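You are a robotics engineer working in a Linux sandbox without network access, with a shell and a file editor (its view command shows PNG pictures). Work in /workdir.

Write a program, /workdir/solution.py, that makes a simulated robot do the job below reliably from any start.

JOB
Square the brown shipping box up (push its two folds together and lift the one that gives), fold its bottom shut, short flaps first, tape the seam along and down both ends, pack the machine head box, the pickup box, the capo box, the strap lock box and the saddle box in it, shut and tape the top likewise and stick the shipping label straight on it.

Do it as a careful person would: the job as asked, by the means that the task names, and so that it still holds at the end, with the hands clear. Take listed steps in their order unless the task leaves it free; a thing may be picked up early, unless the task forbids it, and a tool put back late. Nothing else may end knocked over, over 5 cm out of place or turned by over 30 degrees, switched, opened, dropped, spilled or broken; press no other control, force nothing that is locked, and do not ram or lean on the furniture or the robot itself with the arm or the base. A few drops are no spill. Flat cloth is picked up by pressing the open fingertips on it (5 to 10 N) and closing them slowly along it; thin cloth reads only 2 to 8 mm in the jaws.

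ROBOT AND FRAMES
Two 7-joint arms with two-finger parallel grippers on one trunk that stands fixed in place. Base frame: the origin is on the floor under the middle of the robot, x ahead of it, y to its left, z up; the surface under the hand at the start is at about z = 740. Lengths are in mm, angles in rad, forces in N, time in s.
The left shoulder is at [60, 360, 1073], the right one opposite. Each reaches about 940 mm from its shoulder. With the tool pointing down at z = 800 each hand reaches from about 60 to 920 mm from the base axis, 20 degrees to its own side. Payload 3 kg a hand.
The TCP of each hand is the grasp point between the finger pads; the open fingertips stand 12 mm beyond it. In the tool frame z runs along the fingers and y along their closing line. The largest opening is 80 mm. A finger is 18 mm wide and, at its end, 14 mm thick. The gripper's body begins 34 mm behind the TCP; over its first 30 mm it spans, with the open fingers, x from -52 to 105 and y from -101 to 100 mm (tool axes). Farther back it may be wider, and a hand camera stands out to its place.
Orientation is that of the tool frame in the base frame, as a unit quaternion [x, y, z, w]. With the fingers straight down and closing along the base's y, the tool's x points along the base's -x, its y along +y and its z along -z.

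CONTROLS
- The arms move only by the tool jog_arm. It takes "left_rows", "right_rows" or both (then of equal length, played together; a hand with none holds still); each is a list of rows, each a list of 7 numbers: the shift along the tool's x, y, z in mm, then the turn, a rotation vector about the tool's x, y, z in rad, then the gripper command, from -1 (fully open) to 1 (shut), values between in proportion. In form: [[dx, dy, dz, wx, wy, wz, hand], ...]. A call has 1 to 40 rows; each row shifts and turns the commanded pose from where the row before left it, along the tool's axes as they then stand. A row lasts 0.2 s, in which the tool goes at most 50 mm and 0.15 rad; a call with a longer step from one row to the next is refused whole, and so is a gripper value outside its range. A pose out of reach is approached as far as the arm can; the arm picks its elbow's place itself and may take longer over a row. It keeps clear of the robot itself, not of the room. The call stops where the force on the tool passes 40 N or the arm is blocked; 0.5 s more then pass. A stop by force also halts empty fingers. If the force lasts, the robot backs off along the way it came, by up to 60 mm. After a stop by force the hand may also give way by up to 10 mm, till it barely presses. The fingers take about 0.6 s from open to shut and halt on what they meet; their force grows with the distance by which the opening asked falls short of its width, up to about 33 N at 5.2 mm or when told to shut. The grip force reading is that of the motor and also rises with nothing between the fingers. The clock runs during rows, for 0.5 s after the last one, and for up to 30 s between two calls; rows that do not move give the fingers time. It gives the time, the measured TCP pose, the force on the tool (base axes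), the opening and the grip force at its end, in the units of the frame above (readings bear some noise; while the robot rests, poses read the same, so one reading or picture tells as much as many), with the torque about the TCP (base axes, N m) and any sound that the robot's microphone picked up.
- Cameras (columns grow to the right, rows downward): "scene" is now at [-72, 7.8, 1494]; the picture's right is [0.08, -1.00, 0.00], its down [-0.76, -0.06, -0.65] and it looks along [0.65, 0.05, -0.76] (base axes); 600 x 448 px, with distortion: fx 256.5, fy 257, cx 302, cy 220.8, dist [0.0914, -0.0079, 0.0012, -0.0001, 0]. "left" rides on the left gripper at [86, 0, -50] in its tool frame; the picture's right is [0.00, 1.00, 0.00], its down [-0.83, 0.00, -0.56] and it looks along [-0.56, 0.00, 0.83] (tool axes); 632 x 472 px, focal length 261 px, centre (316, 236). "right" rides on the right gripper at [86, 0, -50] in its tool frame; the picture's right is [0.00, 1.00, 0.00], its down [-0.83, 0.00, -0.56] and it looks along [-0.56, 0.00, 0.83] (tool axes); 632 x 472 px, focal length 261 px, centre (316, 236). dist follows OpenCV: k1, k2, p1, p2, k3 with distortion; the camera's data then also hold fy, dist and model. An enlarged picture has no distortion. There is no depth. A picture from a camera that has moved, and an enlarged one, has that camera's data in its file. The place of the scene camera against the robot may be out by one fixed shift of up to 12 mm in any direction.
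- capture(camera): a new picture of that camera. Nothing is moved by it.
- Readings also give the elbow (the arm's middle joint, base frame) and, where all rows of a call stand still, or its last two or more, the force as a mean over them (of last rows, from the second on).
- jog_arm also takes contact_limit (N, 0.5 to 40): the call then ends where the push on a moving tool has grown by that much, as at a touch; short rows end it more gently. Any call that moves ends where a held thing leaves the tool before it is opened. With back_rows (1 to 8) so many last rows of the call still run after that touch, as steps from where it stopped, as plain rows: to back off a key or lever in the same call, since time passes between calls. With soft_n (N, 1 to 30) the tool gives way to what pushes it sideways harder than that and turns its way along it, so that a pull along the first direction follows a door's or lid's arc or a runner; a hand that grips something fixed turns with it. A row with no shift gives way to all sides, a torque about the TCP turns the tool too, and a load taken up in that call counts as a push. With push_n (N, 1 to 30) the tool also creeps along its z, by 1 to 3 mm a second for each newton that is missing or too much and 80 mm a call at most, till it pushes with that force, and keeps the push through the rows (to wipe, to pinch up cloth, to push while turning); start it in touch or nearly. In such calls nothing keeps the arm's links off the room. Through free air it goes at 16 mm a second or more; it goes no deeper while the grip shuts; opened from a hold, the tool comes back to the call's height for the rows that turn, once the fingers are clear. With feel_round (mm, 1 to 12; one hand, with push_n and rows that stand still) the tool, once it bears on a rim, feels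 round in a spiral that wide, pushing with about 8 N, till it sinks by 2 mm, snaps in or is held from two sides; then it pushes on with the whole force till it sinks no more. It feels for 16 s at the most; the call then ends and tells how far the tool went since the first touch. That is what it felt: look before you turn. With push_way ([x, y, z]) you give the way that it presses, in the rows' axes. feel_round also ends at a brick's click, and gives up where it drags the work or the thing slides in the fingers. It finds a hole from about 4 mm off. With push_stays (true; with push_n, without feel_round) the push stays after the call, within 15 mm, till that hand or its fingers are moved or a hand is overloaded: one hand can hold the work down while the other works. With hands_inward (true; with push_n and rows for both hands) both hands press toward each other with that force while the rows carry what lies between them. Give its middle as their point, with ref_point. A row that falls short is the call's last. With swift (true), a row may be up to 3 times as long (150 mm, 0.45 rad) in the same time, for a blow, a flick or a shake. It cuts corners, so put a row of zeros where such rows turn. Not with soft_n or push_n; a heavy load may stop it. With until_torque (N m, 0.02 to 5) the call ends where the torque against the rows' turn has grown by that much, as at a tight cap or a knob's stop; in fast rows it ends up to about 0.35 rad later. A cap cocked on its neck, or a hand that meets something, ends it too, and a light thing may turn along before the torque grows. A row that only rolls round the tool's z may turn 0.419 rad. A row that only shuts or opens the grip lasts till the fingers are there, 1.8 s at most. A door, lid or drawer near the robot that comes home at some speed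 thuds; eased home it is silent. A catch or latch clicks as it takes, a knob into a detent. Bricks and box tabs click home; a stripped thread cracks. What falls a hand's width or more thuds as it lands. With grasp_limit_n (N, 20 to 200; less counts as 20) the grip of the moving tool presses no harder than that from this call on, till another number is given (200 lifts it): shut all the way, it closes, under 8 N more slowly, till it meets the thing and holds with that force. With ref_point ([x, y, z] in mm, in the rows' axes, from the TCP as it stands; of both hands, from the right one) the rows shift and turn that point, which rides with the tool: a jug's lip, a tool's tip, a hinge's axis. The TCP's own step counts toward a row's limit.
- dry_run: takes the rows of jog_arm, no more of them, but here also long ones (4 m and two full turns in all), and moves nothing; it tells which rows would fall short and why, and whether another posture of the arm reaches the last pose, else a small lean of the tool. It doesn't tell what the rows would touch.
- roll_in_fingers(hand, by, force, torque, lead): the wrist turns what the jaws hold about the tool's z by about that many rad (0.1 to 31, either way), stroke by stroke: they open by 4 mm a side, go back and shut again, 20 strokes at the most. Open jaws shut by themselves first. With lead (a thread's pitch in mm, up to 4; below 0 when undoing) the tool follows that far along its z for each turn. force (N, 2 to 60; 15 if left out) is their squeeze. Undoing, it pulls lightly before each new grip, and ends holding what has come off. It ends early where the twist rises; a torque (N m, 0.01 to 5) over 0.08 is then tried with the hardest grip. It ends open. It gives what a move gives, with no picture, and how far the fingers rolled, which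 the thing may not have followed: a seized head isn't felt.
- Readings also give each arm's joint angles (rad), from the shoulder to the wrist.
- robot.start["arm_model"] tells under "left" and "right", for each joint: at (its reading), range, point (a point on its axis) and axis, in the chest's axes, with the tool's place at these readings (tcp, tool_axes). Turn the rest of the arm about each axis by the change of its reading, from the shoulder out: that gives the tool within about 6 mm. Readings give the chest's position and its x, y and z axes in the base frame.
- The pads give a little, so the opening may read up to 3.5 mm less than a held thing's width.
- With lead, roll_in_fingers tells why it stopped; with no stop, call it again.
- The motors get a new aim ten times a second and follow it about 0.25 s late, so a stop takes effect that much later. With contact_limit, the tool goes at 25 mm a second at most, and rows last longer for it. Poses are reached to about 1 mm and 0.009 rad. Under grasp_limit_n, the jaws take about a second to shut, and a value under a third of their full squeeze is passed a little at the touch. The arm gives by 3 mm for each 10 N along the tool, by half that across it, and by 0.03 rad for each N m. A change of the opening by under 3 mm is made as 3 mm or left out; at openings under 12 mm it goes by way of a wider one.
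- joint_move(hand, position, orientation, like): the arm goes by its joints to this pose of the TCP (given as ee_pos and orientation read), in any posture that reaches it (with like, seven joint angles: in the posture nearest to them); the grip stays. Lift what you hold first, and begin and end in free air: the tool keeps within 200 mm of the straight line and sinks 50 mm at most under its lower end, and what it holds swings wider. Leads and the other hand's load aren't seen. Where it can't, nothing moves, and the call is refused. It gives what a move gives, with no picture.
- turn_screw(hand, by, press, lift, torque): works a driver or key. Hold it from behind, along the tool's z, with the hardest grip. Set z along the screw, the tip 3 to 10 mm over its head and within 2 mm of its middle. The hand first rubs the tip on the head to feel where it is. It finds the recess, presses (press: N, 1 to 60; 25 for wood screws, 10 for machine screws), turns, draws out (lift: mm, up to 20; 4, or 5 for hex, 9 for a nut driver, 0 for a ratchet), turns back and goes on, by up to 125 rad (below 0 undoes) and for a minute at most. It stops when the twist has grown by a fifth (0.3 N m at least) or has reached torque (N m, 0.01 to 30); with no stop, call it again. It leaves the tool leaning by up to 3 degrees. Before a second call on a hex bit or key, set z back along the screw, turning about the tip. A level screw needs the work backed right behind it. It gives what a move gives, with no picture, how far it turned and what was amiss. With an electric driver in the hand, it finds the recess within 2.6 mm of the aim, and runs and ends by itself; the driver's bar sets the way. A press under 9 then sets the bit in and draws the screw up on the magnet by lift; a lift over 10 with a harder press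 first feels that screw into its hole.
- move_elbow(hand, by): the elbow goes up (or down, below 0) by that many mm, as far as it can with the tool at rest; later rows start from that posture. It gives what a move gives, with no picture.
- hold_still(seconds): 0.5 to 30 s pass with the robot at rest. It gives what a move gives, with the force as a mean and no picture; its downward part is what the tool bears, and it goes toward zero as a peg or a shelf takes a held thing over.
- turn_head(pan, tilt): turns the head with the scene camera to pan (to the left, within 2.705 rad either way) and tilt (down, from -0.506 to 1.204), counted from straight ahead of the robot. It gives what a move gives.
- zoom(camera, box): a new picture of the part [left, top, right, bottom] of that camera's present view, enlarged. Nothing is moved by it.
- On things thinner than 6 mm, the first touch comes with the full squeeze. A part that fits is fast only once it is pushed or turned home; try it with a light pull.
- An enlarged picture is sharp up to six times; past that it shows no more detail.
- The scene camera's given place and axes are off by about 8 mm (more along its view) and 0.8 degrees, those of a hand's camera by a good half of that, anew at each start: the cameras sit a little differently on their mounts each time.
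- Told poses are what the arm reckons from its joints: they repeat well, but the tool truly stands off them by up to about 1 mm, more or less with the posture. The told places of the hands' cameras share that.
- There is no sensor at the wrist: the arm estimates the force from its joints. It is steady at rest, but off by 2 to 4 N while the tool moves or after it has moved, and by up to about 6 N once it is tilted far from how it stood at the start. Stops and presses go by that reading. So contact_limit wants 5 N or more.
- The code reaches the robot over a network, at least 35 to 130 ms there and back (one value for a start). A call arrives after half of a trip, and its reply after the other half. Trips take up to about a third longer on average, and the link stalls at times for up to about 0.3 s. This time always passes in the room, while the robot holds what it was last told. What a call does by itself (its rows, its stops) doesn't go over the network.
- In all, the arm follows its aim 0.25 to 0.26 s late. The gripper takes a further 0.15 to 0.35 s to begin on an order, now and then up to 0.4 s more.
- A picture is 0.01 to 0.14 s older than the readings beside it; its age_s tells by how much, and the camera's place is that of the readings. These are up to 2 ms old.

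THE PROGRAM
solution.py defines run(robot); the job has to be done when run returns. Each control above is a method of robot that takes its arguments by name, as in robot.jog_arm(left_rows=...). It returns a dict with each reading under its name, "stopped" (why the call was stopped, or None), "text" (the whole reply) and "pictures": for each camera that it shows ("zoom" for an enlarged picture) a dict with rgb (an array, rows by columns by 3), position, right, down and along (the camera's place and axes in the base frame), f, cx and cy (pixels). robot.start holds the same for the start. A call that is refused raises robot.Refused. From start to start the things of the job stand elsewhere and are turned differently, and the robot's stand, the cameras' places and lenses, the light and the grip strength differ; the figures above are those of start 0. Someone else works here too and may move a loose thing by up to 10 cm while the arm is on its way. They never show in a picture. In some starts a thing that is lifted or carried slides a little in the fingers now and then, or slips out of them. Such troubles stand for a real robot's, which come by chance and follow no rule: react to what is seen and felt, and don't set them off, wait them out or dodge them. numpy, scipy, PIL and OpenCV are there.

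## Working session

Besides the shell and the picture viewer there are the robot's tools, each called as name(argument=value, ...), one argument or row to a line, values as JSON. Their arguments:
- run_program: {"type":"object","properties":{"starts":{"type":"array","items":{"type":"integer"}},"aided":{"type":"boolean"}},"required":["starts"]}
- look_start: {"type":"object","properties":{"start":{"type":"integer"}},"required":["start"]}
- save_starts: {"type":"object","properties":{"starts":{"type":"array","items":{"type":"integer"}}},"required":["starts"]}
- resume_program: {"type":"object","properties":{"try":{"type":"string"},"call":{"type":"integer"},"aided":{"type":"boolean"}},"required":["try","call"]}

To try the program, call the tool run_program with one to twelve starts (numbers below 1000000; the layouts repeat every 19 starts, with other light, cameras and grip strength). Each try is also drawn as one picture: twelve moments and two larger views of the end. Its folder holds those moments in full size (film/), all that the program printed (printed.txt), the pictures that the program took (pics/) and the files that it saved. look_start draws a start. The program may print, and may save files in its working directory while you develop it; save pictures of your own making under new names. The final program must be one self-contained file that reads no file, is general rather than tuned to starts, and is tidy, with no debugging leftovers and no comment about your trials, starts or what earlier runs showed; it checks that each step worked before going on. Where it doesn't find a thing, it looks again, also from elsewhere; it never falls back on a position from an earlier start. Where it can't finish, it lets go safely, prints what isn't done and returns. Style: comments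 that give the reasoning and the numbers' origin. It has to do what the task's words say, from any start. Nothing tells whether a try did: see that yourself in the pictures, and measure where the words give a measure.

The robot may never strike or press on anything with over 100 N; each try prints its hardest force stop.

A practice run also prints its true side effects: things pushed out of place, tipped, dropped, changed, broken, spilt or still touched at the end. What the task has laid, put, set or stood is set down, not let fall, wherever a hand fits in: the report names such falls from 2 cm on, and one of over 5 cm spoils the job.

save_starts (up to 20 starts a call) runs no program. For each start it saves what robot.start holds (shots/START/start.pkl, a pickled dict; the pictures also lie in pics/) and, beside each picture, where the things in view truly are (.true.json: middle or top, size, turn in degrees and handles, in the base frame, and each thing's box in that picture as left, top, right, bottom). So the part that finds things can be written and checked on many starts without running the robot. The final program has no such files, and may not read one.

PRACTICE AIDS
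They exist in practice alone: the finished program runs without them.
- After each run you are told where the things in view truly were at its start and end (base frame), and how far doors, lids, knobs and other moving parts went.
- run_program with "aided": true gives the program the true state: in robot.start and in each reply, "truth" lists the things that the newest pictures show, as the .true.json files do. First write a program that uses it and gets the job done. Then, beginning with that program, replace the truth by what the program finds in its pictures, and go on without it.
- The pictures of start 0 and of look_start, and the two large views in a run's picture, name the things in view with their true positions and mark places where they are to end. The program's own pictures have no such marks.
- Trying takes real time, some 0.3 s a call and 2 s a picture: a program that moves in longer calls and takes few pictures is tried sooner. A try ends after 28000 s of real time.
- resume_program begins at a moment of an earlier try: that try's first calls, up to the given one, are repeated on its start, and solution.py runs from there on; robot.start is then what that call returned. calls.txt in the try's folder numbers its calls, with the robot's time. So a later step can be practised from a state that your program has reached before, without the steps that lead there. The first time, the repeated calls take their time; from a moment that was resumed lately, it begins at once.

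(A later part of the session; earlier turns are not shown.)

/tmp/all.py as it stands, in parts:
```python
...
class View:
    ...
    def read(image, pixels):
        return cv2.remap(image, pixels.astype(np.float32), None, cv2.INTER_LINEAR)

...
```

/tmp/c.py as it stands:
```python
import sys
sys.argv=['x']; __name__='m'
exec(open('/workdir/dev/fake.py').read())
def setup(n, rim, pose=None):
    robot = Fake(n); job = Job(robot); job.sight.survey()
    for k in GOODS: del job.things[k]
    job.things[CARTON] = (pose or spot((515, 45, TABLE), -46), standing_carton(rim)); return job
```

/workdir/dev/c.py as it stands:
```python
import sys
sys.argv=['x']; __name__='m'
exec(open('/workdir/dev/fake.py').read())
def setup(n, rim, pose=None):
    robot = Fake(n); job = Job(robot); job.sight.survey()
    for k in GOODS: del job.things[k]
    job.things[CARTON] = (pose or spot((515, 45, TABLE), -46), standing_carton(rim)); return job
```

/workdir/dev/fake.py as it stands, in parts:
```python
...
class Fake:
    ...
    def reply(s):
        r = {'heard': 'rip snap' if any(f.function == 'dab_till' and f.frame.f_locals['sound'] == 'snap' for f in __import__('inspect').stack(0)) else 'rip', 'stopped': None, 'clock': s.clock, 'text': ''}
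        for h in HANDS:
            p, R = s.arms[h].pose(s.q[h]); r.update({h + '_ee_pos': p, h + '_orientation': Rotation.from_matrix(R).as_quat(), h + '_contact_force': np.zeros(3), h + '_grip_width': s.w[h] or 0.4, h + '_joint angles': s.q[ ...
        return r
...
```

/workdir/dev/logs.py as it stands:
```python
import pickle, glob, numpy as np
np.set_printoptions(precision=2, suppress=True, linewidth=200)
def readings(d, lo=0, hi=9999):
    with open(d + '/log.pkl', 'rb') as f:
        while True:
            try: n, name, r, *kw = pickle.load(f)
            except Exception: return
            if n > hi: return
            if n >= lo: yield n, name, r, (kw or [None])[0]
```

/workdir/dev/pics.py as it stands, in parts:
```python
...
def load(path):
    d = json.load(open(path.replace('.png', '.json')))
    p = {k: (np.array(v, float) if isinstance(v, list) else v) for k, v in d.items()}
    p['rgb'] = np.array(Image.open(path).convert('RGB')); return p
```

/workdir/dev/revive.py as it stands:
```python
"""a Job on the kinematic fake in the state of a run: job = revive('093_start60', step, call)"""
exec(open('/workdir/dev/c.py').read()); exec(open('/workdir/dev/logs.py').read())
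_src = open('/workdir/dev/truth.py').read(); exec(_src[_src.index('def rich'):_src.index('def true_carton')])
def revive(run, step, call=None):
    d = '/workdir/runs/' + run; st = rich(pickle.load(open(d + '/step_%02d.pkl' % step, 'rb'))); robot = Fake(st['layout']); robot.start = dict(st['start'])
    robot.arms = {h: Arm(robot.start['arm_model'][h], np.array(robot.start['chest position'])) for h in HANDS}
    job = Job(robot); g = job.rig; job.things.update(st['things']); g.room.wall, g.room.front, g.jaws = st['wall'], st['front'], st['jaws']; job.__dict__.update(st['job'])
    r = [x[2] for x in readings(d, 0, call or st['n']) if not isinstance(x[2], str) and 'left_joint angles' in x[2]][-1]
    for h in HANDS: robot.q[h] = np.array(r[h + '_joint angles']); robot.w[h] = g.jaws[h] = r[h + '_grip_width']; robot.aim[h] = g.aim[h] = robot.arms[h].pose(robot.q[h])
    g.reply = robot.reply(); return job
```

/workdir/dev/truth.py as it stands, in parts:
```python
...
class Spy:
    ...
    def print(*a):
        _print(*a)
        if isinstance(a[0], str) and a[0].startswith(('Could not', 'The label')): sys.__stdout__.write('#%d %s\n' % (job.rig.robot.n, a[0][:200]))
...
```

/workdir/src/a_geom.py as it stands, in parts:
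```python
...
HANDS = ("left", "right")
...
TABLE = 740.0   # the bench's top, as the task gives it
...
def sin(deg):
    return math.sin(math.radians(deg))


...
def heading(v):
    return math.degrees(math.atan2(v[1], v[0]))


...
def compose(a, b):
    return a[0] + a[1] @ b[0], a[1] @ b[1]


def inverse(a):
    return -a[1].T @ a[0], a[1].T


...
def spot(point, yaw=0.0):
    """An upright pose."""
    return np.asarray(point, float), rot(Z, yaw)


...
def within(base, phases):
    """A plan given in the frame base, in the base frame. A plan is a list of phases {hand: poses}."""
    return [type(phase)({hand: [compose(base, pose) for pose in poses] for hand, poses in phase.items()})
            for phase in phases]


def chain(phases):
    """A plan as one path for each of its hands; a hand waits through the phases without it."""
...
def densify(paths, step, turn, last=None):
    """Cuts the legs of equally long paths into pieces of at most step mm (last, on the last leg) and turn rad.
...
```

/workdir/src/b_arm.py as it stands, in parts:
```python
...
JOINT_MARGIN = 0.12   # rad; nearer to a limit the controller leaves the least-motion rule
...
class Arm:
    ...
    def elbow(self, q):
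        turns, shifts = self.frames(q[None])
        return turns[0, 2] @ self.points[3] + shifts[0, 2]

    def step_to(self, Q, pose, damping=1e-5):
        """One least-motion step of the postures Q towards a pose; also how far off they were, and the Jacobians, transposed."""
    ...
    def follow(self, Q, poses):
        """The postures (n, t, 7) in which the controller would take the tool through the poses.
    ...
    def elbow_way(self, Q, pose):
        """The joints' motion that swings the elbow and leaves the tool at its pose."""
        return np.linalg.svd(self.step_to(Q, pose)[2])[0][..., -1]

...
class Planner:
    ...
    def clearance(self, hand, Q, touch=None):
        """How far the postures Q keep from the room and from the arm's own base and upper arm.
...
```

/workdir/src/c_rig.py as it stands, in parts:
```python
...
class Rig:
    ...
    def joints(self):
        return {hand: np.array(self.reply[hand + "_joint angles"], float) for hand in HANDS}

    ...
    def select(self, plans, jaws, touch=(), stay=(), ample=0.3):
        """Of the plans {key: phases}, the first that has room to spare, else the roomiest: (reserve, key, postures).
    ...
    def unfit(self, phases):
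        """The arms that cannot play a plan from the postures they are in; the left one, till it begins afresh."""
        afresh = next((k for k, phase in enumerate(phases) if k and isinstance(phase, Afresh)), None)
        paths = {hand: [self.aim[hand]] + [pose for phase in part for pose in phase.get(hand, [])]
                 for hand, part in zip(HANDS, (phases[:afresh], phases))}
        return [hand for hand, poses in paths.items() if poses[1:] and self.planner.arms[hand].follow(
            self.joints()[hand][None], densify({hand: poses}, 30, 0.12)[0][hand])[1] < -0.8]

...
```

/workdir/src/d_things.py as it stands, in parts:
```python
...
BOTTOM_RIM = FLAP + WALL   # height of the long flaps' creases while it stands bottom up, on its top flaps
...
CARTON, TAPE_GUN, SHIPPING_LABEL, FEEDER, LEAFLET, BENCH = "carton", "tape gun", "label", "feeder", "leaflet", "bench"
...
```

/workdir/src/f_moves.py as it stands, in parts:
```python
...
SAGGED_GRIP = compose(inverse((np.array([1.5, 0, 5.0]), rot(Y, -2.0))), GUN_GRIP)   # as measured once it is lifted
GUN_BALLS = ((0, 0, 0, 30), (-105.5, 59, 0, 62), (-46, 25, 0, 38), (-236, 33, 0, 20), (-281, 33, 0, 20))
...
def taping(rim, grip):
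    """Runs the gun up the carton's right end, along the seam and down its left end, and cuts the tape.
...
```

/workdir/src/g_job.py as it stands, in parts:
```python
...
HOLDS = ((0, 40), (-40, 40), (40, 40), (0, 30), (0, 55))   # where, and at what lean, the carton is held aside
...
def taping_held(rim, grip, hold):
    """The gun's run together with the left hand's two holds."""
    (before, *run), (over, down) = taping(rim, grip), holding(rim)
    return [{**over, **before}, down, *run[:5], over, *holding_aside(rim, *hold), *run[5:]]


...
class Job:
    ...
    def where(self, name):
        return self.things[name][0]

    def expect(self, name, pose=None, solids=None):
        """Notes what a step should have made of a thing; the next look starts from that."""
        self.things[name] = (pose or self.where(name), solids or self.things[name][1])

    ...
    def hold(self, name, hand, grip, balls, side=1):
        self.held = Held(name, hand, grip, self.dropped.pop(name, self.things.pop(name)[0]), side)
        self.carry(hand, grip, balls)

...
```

```bash
cd /workdir && cat >> dev/revive.py <<'EOF'
def redump(run, step, dump):
    job = revive(run, step); g = job.rig; robot = g.robot; r = pickle.load(open('/workdir/runs/%s/dump.pkl' % dump, 'rb'))
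    for h in HANDS:
        robot.q[h] = np.array(r[h + '_joint angles']); robot.w[h] = g.jaws[h] = r[h + '_grip_width']; g.planner.arms[h].opening = robot.w[h]
        robot.aim[h] = g.aim[h] = (np.array(r[h + '_ee_pos']), Rotation.from_quat(r[h + '_orientation']).as_matrix())
    g.reply = robot.reply(); return job, r
def why(arm, q, poses):
    """the least of each kind of reserve along a path, and where"""
    Q = q[None]; rows = []
    for pose in poses:
        before = Q
        for _ in range(3): Q, off, Jt = arm.step_to(Q, pose)
        ease = np.sqrt(np.abs(np.linalg.eigvalsh(Jt.transpose(0, 2, 1) @ Jt)[:, 0]))
        m = np.minimum(Q - arm.low, arm.high - Q)[0]
        rows.append([m.min() / JOINT_MARGIN - 1, (arm.high[3] + 0.16 * np.sin(Q[0, 4]) - Q[0, 3]) / JOINT_MARGIN - 1, (0.42 - np.abs(Q - before).max()) * 8, ease[0] / 0.04 - 1, m.argmin() + 1])
    rows = np.array(rows); k = rows[:, :4].argmin(0)
    return 'limit q%d %.2f@%d fold %.2f@%d step %.2f@%d ease %.2f@%d' % (rows[k[0], 4], *[v for j in range(4) for v in (rows[k[j], j], k[j])])
EOF
cat > /tmp/a.py <<'EOF'
exec(open('/workdir/dev/revive.py').read())
np.set_printoptions(precision=2, suppress=True, linewidth=160)
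job, r = redump('106_start1002', 6, '116_start1002'); g = job.rig; arm = g.planner.arms['right']
job.hold(TAPE_GUN, 'right', SAGGED_GRIP, GUN_BALLS)
carton = compose(g.aim['right'], inverse(taping(BOTTOM_RIM, SAGGED_GRIP)[0]['right'][0])); print('carton from hand', carton[0], heading(carton[1][:, 0]), 'noted', job.where(CARTON)[0], heading(job.where(CARTON)[1][:, 0]))
carton = spot((*carton[0][:2], TABLE), heading(carton[1][:, 0])); job.expect(CARTON, carton)
plan = within(carton, taping_held(BOTTOM_RIM, SAGGED_GRIP, (0, 40)))
print('unfit', g.unfit(plan), arm.low, arm.high)
poses = densify({'right': [g.aim['right']] + chain(plan)['right']}, 30, 0.12)[0]['right']; q = g.joints()['right']
for way, n in ((1, 12), (-1, 24)):
    Q = q[None].copy(); last = None
    for k in range(n):
        e = arm.elbow_way(Q, g.aim['right']); e *= np.sign(e[0] @ last if last is not None else way * e[0, 1]); last = e[0]
        if k % 2 == 0:
            tr = arm.follow(Q, poses)[0][0]
            print(Q[0], 'elbow z %.0f' % arm.elbow(Q[0])[2], why(arm, Q[0], poses), 'room %.1f' % g.planner.clearance('right', tr, [CARTON]).min())
        Q = Q + 0.06 * e
        for _ in range(3): Q = arm.step_to(Q, g.aim['right'])[0]
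        if Q[0, 1] > 1.72: break
for h in HOLDS:
    res = g.select({0: within(carton, taping_held(BOTTOM_RIM, SAGGED_GRIP, h))}, {'left': 80}, [CARTON]); print(h, res[0], res[2] and res[2]['right'])
EOF
python3 /tmp/a.py
```

```text
carton from hand [522.41  48.11 740.2 ] -41.32678805510495 noted [522.59  26.6  740.  ] -45.29971991795424
unfit ['right'] [-2.86 -1.73 -2.86  0.1  -2.86 -0.58 -3.65] [2.86 1.73 2.86 3.04 2.86 3.12 2.08]
[-0.96  1.52  1.46  1.91 -1.15  0.27  0.09] elbow z 1079 limit q2 0.71@0 fold 4.15@28 step 1.19@12 ease 0.20@12 room 141.4
[-0.97  1.58  1.49  1.9  -1.23  0.32  0.13] elbow z 1064 limit q2 0.22@2 fold 4.00@28 step 2.13@12 ease 1.28@12 room 141.4
[-0.97  1.64  1.52  1.89 -1.3   0.37  0.15] elbow z 1047 limit q2 -0.30@1 fold 3.90@28 step 2.37@12 ease 2.03@11 room 141.4
[-0.97  1.71  1.56  1.88 -1.38  0.43  0.18] elbow z 1029 limit q2 -0.85@1 fold 3.81@27 step 2.44@46 ease 2.48@5 room 137.0
[-0.96  1.52  1.46  1.91 -1.15  0.27  0.09] elbow z 1079 limit q2 0.71@0 fold 4.15@28 step 1.19@12 ease 0.20@12 room 141.4
[-0.96  1.47  1.43  1.92 -1.07  0.23  0.04] elbow z 1094 limit q6 -8.52@42 fold 3.80@22 step 1.02@12 ease -0.05@12 room 78.3
[-0.95  1.42  1.41  1.93 -0.98  0.19 -0.01] elbow z 1107 limit q6 -8.63@42 fold 3.81@22 step 1.18@23 ease 0.67@13 room 78.2
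[-0.95  1.38  1.39  1.94 -0.89  0.16 -0.06] elbow z 1119 limit q6 -8.70@42 fold 3.83@22 step 1.22@23 ease 0.60@21 room 78.1
[-0.95  1.34  1.38  1.96 -0.8   0.14 -0.12] elbow z 1129 limit q6 -8.75@42 fold 3.85@22 step 1.25@24 ease 0.51@22 room 78.1
[-0.94  1.31  1.37  1.97 -0.71  0.12 -0.19] elbow z 1139 limit q6 -8.80@42 fold 3.87@22 step 1.28@24 ease 0.43@22 room 78.1
[-0.94  1.28  1.36  1.98 -0.61  0.1  -0.26] elbow z 1148 limit q6 -8.83@42 fold 3.89@21 step 1.31@24 ease 0.34@22 room 78.1
[-0.93  1.25  1.36  1.99 -0.52  0.09 -0.33] elbow z 1155 limit q6 -8.86@42 fold 3.92@21 step 1.35@24 ease 0.27@22 room 78.1
[-0.93  1.23  1.36  2.   -0.43  0.07 -0.4 ] elbow z 1163 limit q6 -8.88@42 fold 3.96@22 step 1.41@24 ease 0.22@22 room 78.0
[-0.93  1.21  1.36  2.01 -0.34  0.07 -0.47] elbow z 1169 limit q6 -8.90@42 fold 4.01@22 step 1.48@24 ease 0.18@22 room 78.0
[-0.92  1.19  1.36  2.01 -0.24  0.06 -0.54] elbow z 1176 limit q6 -8.92@42 fold 4.08@22 step 1.57@24 ease 0.18@22 room 78.0
[-0.92  1.17  1.36  2.02 -0.15  0.06 -0.61] elbow z 1182 limit q6 -8.94@42 fold 4.16@22 step 1.67@24 ease 0.17@23 room 78.0
(0, 40) -4.5064580678211286e-07 [-0.97  1.61  1.5   1.9  -1.27  0.34  0.14]
(-40, 40) -1.9517720772910252e-13 [-0.97  1.61  1.5   1.9  -1.27  0.34  0.14]
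(40, 40) -1.9517720772910252e-13 [-0.97  1.61  1.5   1.9  -1.27  0.34  0.14]
(0, 30) -0.2725833116525772 [-0.97  1.61  1.5   1.9  -1.27  0.34  0.14]
(0, 55) -1.9517720772910252e-13 [-0.97  1.61  1.5   1.9  -1.27  0.34  0.14]
```

```bash
cd /workdir && for f in runs/10[46]_start*/trace.txt; do echo "== $f"; sed -n '/== step 6/,/== step 7/p' $f | grep -E "plan|elbow|posture|look.*carton" | head -8 | cut -c1-150 | sed "s/{'hand': //; s/'by': //"; done 2>/dev/null | head -60; python3 - <<'EOF'
import pickle,glob,numpy as np
for d in sorted(glob.glob('/workdir/runs/106_*')):
    st=pickle.load(open(d+'/step_02.pkl','rb')); print(d[-4:], [(np.round(p[0][:2]), round(np.degrees(np.arctan2(p[1][1,0],p[1][0,0])),1)) for p in st['job']['work'].values()], round(st['job']['spare'],2))
EOF
```

```text
== runs/104_start95/trace.txt
   plan () 1.5
   plan (0, 40) 0.4
   elbow #192 'right', -11.055034422301105} [-0.984, 1.525, 1.456, 1.925, -1.164, 0.265, 0.099] [303.1, -578.1, 1078.4] [-2.9, -0.3, -4
   look #197 carton sl share 0.85 of 1620 moved [-1.3 -0.6] -0.2  ERR [ 0.7 -1.2] 0.1 BOX [461.0, -21.0, 877.0] y-42.0 t90 bbf:41.6 fbf:41.5 lbf:87.2 
   plan (0, 55) 0.0
   elbow #202 'right', -13.316336878850962} [-0.995, 1.604, 1.497, 1.92, -1.288, 0.333, 0.168] [301.2, -580.0, 1056.9] [-0.3, 0.0, -4.4
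   look #204 carton sl share 0.78 of 1771 moved [-0.5  0.1] -0.1  ERR [ 1.2 -1.3] 0.1 BOX [461.0, -21.0, 877.0] y-42.0 t90 bbf:41.6 fbf:41.5 lbf:87.2 
   plan (0, 55) 1.0
== runs/106_start1000/trace.txt
   plan () 0.2
   posture off by 0.14
   plan (-40, 40) 0.4
   posture off by 0.14
   posture off by 1.29
   elbow #307 'right', -11.602914206827336} [-0.977, 1.492, 1.435, 1.934, -1.206, 0.225, 0.164] [303.9, -576.1, 1087.0] [-2.8, -2.9, -3
   elbow #310 'left', -15.869478225587955} [-0.712, -0.86, 1.223, 2.545, 1.4, 0.873, -1.124] [-57.1, 157.0, 1301.0] [-1.9, 1.9, 1.7]
   look #312 carton sl share 0.79 of 1757 moved [ 0.1 -0.1] 0.1  ERR [-0.3 -1.4] 0.7 BOX [461.0, -13.0, 877.0] y-42.0 t90 bbf:41.8 fbf:41.9 lbf:87.4 l
== runs/106_start1002/trace.txt
   plan () 1.3
   elbow #173 'right', -9.922004902793333} [-1.361, 0.784, 1.499, 2.601, -1.737, 0.726, -1.709] [188.0, -565.1, 1293.1] [-0.2, -0.9, -0
   plan (0, 40) 0.5
   elbow #183 'right', -13.700159633971452} [-1.075, 1.545, 1.461, 1.984, -1.309, 0.269, 0.223] [283.1, -598.9, 1072.0] [-0.3, -0.8, -5
   elbow #186 'left', -14.787603252873623} [-0.735, -0.85, 1.267, 2.501, 1.414, 0.873, -1.138] [-51.1, 153.0, 1300.1] [1.7, 0.2, 0.7]
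   look #188 carton sl share 0.82 of 1773 moved [-2.9 -0.8] -0.2  ERR [2.3 0.7] -0.5 BOX [458.0, -33.0, 877.0] y-46.0 t90 bbf:41.6 fbf:41.6 lbf:87.5 l
   plan (0, 40) 0.3
   plan 0 1.3
== runs/106_start1003/trace.txt
   plan () 1.0
   plan (-40, 40) 0.4
   elbow #178 'right', -14.002386742677345} [-0.951, 1.515, 1.447, 1.904, -1.208, 0.248, 0.15] [310.0, -570.0, 1080.1] [-0.9, 1.1, -5.1
   look #182 carton sl share 0.78 of 1433 moved [-0.6  0.5] -0.3  ERR [-0.5 -1.1] 0.4 BOX [464.0, -6.0, 877.0] y-42.0 t90 bbf:41.9 fbf:41.8 lbf:87.4 l
   plan (-40, 40) 0.3
   plan 0 1.0
   elbow #219 'right', -10.21130383783293} [-1.379, 0.817, 1.51, 2.637, -1.765, 0.693, -1.822] [185.2, -574.0, 1286.0] [0.8, -1.1, -3.0
   look #225 carton sl share 0.91 of 2295 moved [0.3 1.5] 0.1 [89.7 89.4] ERR [ 0.8 -0.5] 0.3 BOX [467.0, -6.0, 877.0] y-42.0 t90 bbf:90.3 fbf:90.2 lb
== runs/106_start1005/trace.txt
   plan () 0.2
   plan (0, 40) 0.1
   posture off by 0.10
   posture off by 1.34
   elbow #250 'right', -13.612265555069143} [-0.977, 1.585, 1.485, 1.915, -1.299, 0.309, 0.192] [305.0, -576.1, 1062.0] [-1.9, -2.4, -2
   elbow #253 'left', -15.040207497302163} [-0.714, -0.88, 1.229, 2.546, 1.405, 0.876, -1.11] [-59.9, 153.0, 1296.0] [-0.8, -5.0, 1.4]
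   look #255 carton sl share 0.82 of 1770 moved [-2.  -0.3] -0.2  ERR [ 1.2 -0.2] 0.5 BOX [461.0, -12.0, 877.0] y-42.0 t90 bbf:41.8 fbf:41.6 lbf:87.3 
   plan (-40, 40) 0.3
== runs/106_start1006/trace.txt
   plan () 1.0
   plan (0, 40) 0.3
   posture off by 0.16
   elbow #221 'right', -6.200458899781552} [-0.716, 0.983, 0.908, 1.473, -2.253, -0.431, 1.759] [322.9, -501.9, 1206.1] [-1.4, -2.4, -5
   look #225 carton sl share 0.95 of 2062 moved [0.3 0.6] -0.3  ERR [ 1.3 -1.5] 0.1 BOX [525.0, -42.0, 877.0] y-55.0 t90 bbf:40.8 fbf:40.5 lbf:86.6 lw
   plan (0, 40) 0.4
   plan 0 1.5
   elbow #261 'right', -11.07598108449747} [-1.005, 0.906, 1.19, 2.122, -1.506, 0.602, -2.311] [267.9, -545.0, 1244.1] [-1.1, -4.1, -4.
1000 [(array([515.,  51.]), np.float64(-42.0)), (array([515.,  27.]), np.float64(-48.5))] 0.21
1002 [(array([515.,  27.]), np.float64(-45.0)), (array([515.,  27.]), np.float64(-48.5))] 0.37
1003 [(array([515.,  51.]), np.float64(-42.0)), (array([515.,  51.]), np.float64(-45.5))] 0.46
1005 [(array([515.,  51.]), np.float64(-42.0)), (array([515.,  27.]), np.float64(-48.5))] 0.17
1006 [(array([587.,   3.]), np.float64(-54.1)), (array([587.,  27.]), np.float64(-54.6))] 0.1
```

```bash
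cd /workdir; ls; wc -l src/*; cat mk.sh; ls old | tail -5; ps aux | grep -c fake.py
```

```text
__pycache__
dev
mk.sh
old
pics
runs
shots
solution.py
src
start0
   156 src/a_geom.py
   414 src/b_arm.py
   233 src/c_rig.py
   108 src/d_things.py
   433 src/e_sight.py
   368 src/f_moves.py
   656 src/g_job.py
     9 src/h_run.py
  2377 total
#!/bin/bash
# ./mk.sh 'python lines' : development build with the harness;  ./mk.sh final : the plain program
cd /workdir
if [ "$1" == final ]; then cat src/*.py > solution.py; else (cat src/*.py dev/world.py dev/truth.py; for a in "$@"; do if [ -f "$a" ]; then cat "$a"; else echo "$a"; fi; done) > solution.py; fi
python3 -m py_compile solution.py; date
src_100
src_103
src_105
src_112
src_v1
1
```

```bash
cd /workdir; cat src/c_rig.py
```

```text
# ---------------------------------------------------------------- driving the robot

ROW_STEP, ROW_TURN = 45.0, 0.14   # a little under the limits of a row
GENTLY = 3.5                      # the step at which a hand lands; at 12 the arm's swing alone strikes with 40 N
PARKED = {"left": np.array([0.1, -1.1, 0.0, 2.65, 0.0, 1.55, 0.1]),
          "right": np.array([-0.5, -1.1, 0.0, 2.65, 0.0, 1.55, -0.5])}


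class Rig:
    """Moves the hands along poses in the base frame and keeps the latest readings."""

    def __init__(self, robot):
        self.robot, self.reply = robot, robot.start
        self.room = Room()
        self.planner = Planner(robot.start, self.room)
        # Rows count from the commanded pose, which under load is not the measured one.
        self.aim = {hand: self.pose(hand) for hand in HANDS}
        self.jaws = {hand: self.opening(hand) for hand in HANDS}
        self.heard = ""   # the sounds since a step last began to listen

    def pose(self, hand):
        return (np.array(self.reply[hand + "_ee_pos"], float),
                Rotation.from_quat(self.reply[hand + "_orientation"]).as_matrix())

    def force(self, hand):
        return np.array(self.reply[hand + "_contact_force"], float)

    def opening(self, hand):
        return float(self.reply[hand + "_grip_width"])

    def joints(self):
        return {hand: np.array(self.reply[hand + "_joint angles"], float) for hand in HANDS}

    def play(self, rows, **options):
        """Plays rows {hand: rows}, 40 to a call; returns why it stopped, or None."""
        for i in range(0, len(next(iter(rows.values()))), 40):
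            self.reply = self.robot.jog_arm(**{hand + "_rows": r[i:i + 40] for hand, r in rows.items()}, **options)
            self.heard += self.reply.get("heard", "")
            if self.reply["stopped"]:
                break
        return self.reply["stopped"]

    def move(self, paths, step=ROW_STEP, turn=ROW_TURN, last=None, jaws=None, may_stop=False, **options):
        """Takes the hands through waypoints {hand: poses}, opened to jaws {hand: mm}.

        step and turn are the most for one row, which lasts 0.2 s; last is the step on the last leg.
        """
        self.jaws.update(jaws or {})
        dense, _ = densify({hand: [self.aim[hand]] + p for hand, p in paths.items()}, step, turn, last)
        rows = {}
        for hand, poses in dense.items():
            self.planner.guard(hand, self.joints()[hand], poses)
            grip = float(np.clip(1 - self.jaws[hand] / 40, -1, 1))
            rows[hand] = [[*map(float, a[1].T @ (b[0] - a[0])), *map(float, turn_between(a[1], b[1])), grip]
                          for a, b in zip([self.aim[hand]] + poses, poses)]
        stopped = self.play(rows, **options)
        for hand, poses in dense.items():
            off = np.linalg.norm(poses[-1][0] - self.pose(hand)[0])
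            askew = np.linalg.norm(turn_between(poses[-1][1], self.pose(hand)[1]))
            if not stopped and (off > 20 or askew > 0.15):   # more than the arm gives under 40 N
                stopped = f"the {hand} hand fell short by {off:.0f} mm and {askew:.2f} rad"
        for hand, poses in dense.items():
            self.aim[hand] = self.pose(hand) if stopped else poses[-1]
            self.planner.arms[hand].opening = self.opening(hand)
        if stopped and not may_stop:
            raise Failed(stopped)
        return stopped

    def grip(self, jaws, **options):
        """Sets the openings {hand: mm} with the tools at rest, and waits for the fingers."""
        self.move({hand: [self.aim[hand]] * 3 for hand in jaws}, jaws=jaws, may_stop=True, **options)

    def take(self, widths, squeeze=200):
        """Shuts the hands on things {hand: width}; tells whether each holds something that wide."""
        self.grip({hand: 0 for hand in widths}, grasp_limit_n=squeeze)
        return all(self.holds(hand, width) for hand, width in widths.items())

    def holds(self, hand, width):
        # The pads give by up to 3.5 mm; empty jaws read nothing.
        return max(width - 5, 0.6) < self.opening(hand) < width + 4

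    def press(self, hand, way, force, most):
        """Edges a hand along a way until it pushes with that force; returns how far it went.

        The force is estimated from the joints and is only steady at rest, with an offset that depends
        on the last move. So it is read between steps, against its value after the first of them.
        """
        start, gone, idle = self.aim[hand], 1.5, None
        while gone <= most:
            self.move({hand: [shifted(start, gone * way)] * 2})
            idle = self.force(hand) if idle is None else idle
            missing = force - (idle - self.force(hand)) @ way
            if missing < 0.1 * force:
                return gone
            gone += float(np.clip(0.35 * missing, 1.5, 3.0))   # the arm gives by 0.3 mm or more for each N
        raise Failed(f"the {hand} hand met nothing to press on")

    def back_off(self, hand, holding):
        """Gets a hand clear of whatever it is at: an empty one opens and draws back, then it rises."""
        for stroke in range(6):
            centres, radii, link = self.planner.arms[hand].balls(self.joints()[hand][None])
            if self.room.gaps(centres[:, link > 4], radii[link > 4]).min() > ARM_GAP:
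                break
            first = stroke == 0 and not holding
            with suppress(Failed):
                if first:
                    self.grip({hand: min(80, self.opening(hand) + 20)})
                way = -self.aim[hand][1][:, 2] if first else Z
                self.move({hand: [shifted(self.aim[hand], 45 * way)]}, step=15, may_stop=True)

    def leg(self, hand, q, pose=None, splits=2):
        """One joint move to the posture q; a move that the robot refuses is tried in halves."""
        p, R = pose or self.planner.arms[hand].pose(q)
        try:
            self.reply = self.robot.joint_move(hand=hand, position=p.tolist(), like=q.tolist(),
                                               orientation=Rotation.from_matrix(R).as_quat().tolist())
        except self.robot.Refused:
            return (splits > 0 and self.leg(hand, (self.joints()[hand] + q) / 2, None, splits - 1)
                    and self.leg(hand, q, pose, splits - 1))
        self.aim[hand] = self.pose(hand) if self.reply["stopped"] else (p, R)
        if self.reply["stopped"]:
            raise Failed(self.reply["stopped"])
        return True

    def swing(self, hand, goal, pose=None):
        """Goes by the joints, through free air, into the posture goal, which reaches pose; tells whether it could."""
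        for attempt in range(5):
            way = self.planner.way(hand, self.joints(), goal, direct=attempt == 0)
            if way is None:
                break
            chain = [self.joints()[hand]]
            for q in way:   # short legs, so that the robot's own way is the one that was checked
                chain += list(np.linspace(chain[-1], q, 2 + int(np.abs(q - chain[-1])[:6].max() / 1.0))[1:])
            if all(self.leg(hand, q, pose if q is chain[-1] else None) for q in chain[1:]):
                # The robot leans towards a posture of its own by some 0.1 rad, more than the longest plans allow.
                off = goal - self.joints()[hand]
                if pose and 0.03 < np.abs(off).max() < 0.4 and not self.level_elbow(hand, goal):
                    self.leg(hand, goal + off, pose, splits=0)   # asked for as much on the other side, it lands nearer
                return True
        return False

    def level_elbow(self, hand, goal):
        """With the tool at rest, takes an elbow to its height in the posture goal, if that way is steep enough to tell."""
        arm = self.planner.arms[hand]
        way = arm.elbow(goal) - arm.elbow(self.joints()[hand])
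        steep = abs(way[2]) > max(2, 0.4 * np.linalg.norm(way))
        if steep:
            self.reply = self.robot.move_elbow(hand=hand, by=float(way[2]))
        return steep

    def swing_each(self, goals):
        """Takes the arms to their goals {hand: (posture, pose)}, in that order unless one is in the other's way.

        Returns those that found no way.
        """
        waiting = list(goals)
        while hand := next((hand for hand in waiting if self.swing(hand, *goals[hand])), None):
            waiting.remove(hand)
        return waiting

    def parking(self, hands):
        """The goals that fold idle arms back over their own bases, out of the other's way and the head camera's."""
        return {hand: (PARKED[hand], None) for hand in hands if np.abs(self.joints()[hand] - PARKED[hand]).max() > 0.25}

    def park(self, hands=HANDS):
        if self.swing_each(self.parking(hands)):
            raise Failed("there is no free way for the arms")

    def select(self, plans, jaws, touch=(), stay=(), ample=0.3):
        """Of the plans {key: phases}, the first that has room to spare, else the roomiest: (reserve, key, postures).

        jaws are the openings that the plans begin with. Hands in stay keep their posture; an arm that
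        has no part in a plan is taken as parked.
        """
        best = (-9, None, None)
        for key, phases in plans.items():
            now = {hand: q if hand in stay or hand in chain(phases) else PARKED[hand]
                   for hand, q in self.joints().items()}
            for hand in HANDS:
                self.planner.arms[hand].opening = jaws.get(hand, self.opening(hand))
            start = {**{hand: poses[:1] for hand, poses in phases[0].items()},
                     **{hand: [self.aim[hand]] for hand in stay if hand in chain(phases)}}
            spare, postures = self.planner.choose([start, dict(phases[0]), *phases[1:]], now, touch, stay)
            if spare > best[0]:
                best = (spare, key, postures)
            if spare > ample:
                break
        for hand in HANDS:
            self.planner.arms[hand].opening = self.opening(hand)
        return best

    def unfit(self, phases):
        """The arms that cannot play a plan from the postures they are in; the left one, till it begins afresh."""
        afresh = next((k for k, phase in enumerate(phases) if k and isinstance(phase, Afresh)), None)
        paths = {hand: [self.aim[hand]] + [pose for phase in part for pose in phase.get(hand, [])]
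                 for hand, part in zip(HANDS, (phases[:afresh], phases))}
        return [hand for hand, poses in paths.items() if poses[1:] and self.planner.arms[hand].follow(
            self.joints()[hand][None], densify({hand: poses}, 30, 0.12)[0][hand])[1] < -0.8]

    def set_elbow(self, hand, phases):
        """Raises or lowers an elbow, with the tool at rest, if the arm then has more to spare in a plan."""
        arm, now = self.planner.arms[hand], self.joints()[hand][None]
        poses = densify({hand: [self.aim[hand]] * 2 + chain(phases)[hand]}, 30, 0.12)[0][hand]
        tracks, reserve = arm.follow(now + np.outer([0, -0.2, 0.2, -0.4, 0.4], arm.elbow_way(now, poses[0])), poses)
        if reserve[0] < min(0.5, reserve.max() - 0.2):
            self.level_elbow(hand, tracks[reserve.argmax(), 0])

    def ready(self, plans, jaws, touch=(), stay=()):
        """Brings the hands to the start of the best plan, in postures that serve for all of it; returns its key."""
        for arm in self.planner.arms.values():
            arm.shunned = np.zeros((0, 7))
        for attempt in range(5):
            _, key, postures = self.select(plans, jaws, touch, stay)
            if postures is None or attempt == 4:
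                raise Failed("no posture of the arms serves for the move")
            first, now = plans[key][0], self.joints()
            hands = [hand for hand in HANDS if hand in first and hand not in stay]
            if (self.planner.mutual(postures["left"][None], now["right"][None])
                    < self.planner.mutual(now["left"][None], postures["right"][None])):
                hands.reverse()   # the arm whose goal is not in the other's way goes first
            goals = {**self.parking(hand for hand in HANDS if hand not in (*stay, *chain(plans[key]))),
                     **{hand: (postures[hand], first[hand][0]) for hand in hands}}
            amiss = self.swing_each(goals) or [hand for hand in self.unfit(plans[key]) if hand not in stay]
            if not amiss:
                break
            for hand in amiss:
                self.planner.arms[hand].shunned = np.vstack([self.planner.arms[hand].shunned, postures[hand]])
        change = {hand: width for hand, width in jaws.items()
                  if hand in hands and abs(width - self.jaws[hand]) > 1}
        if change:
            self.grip(change)
        return key
```

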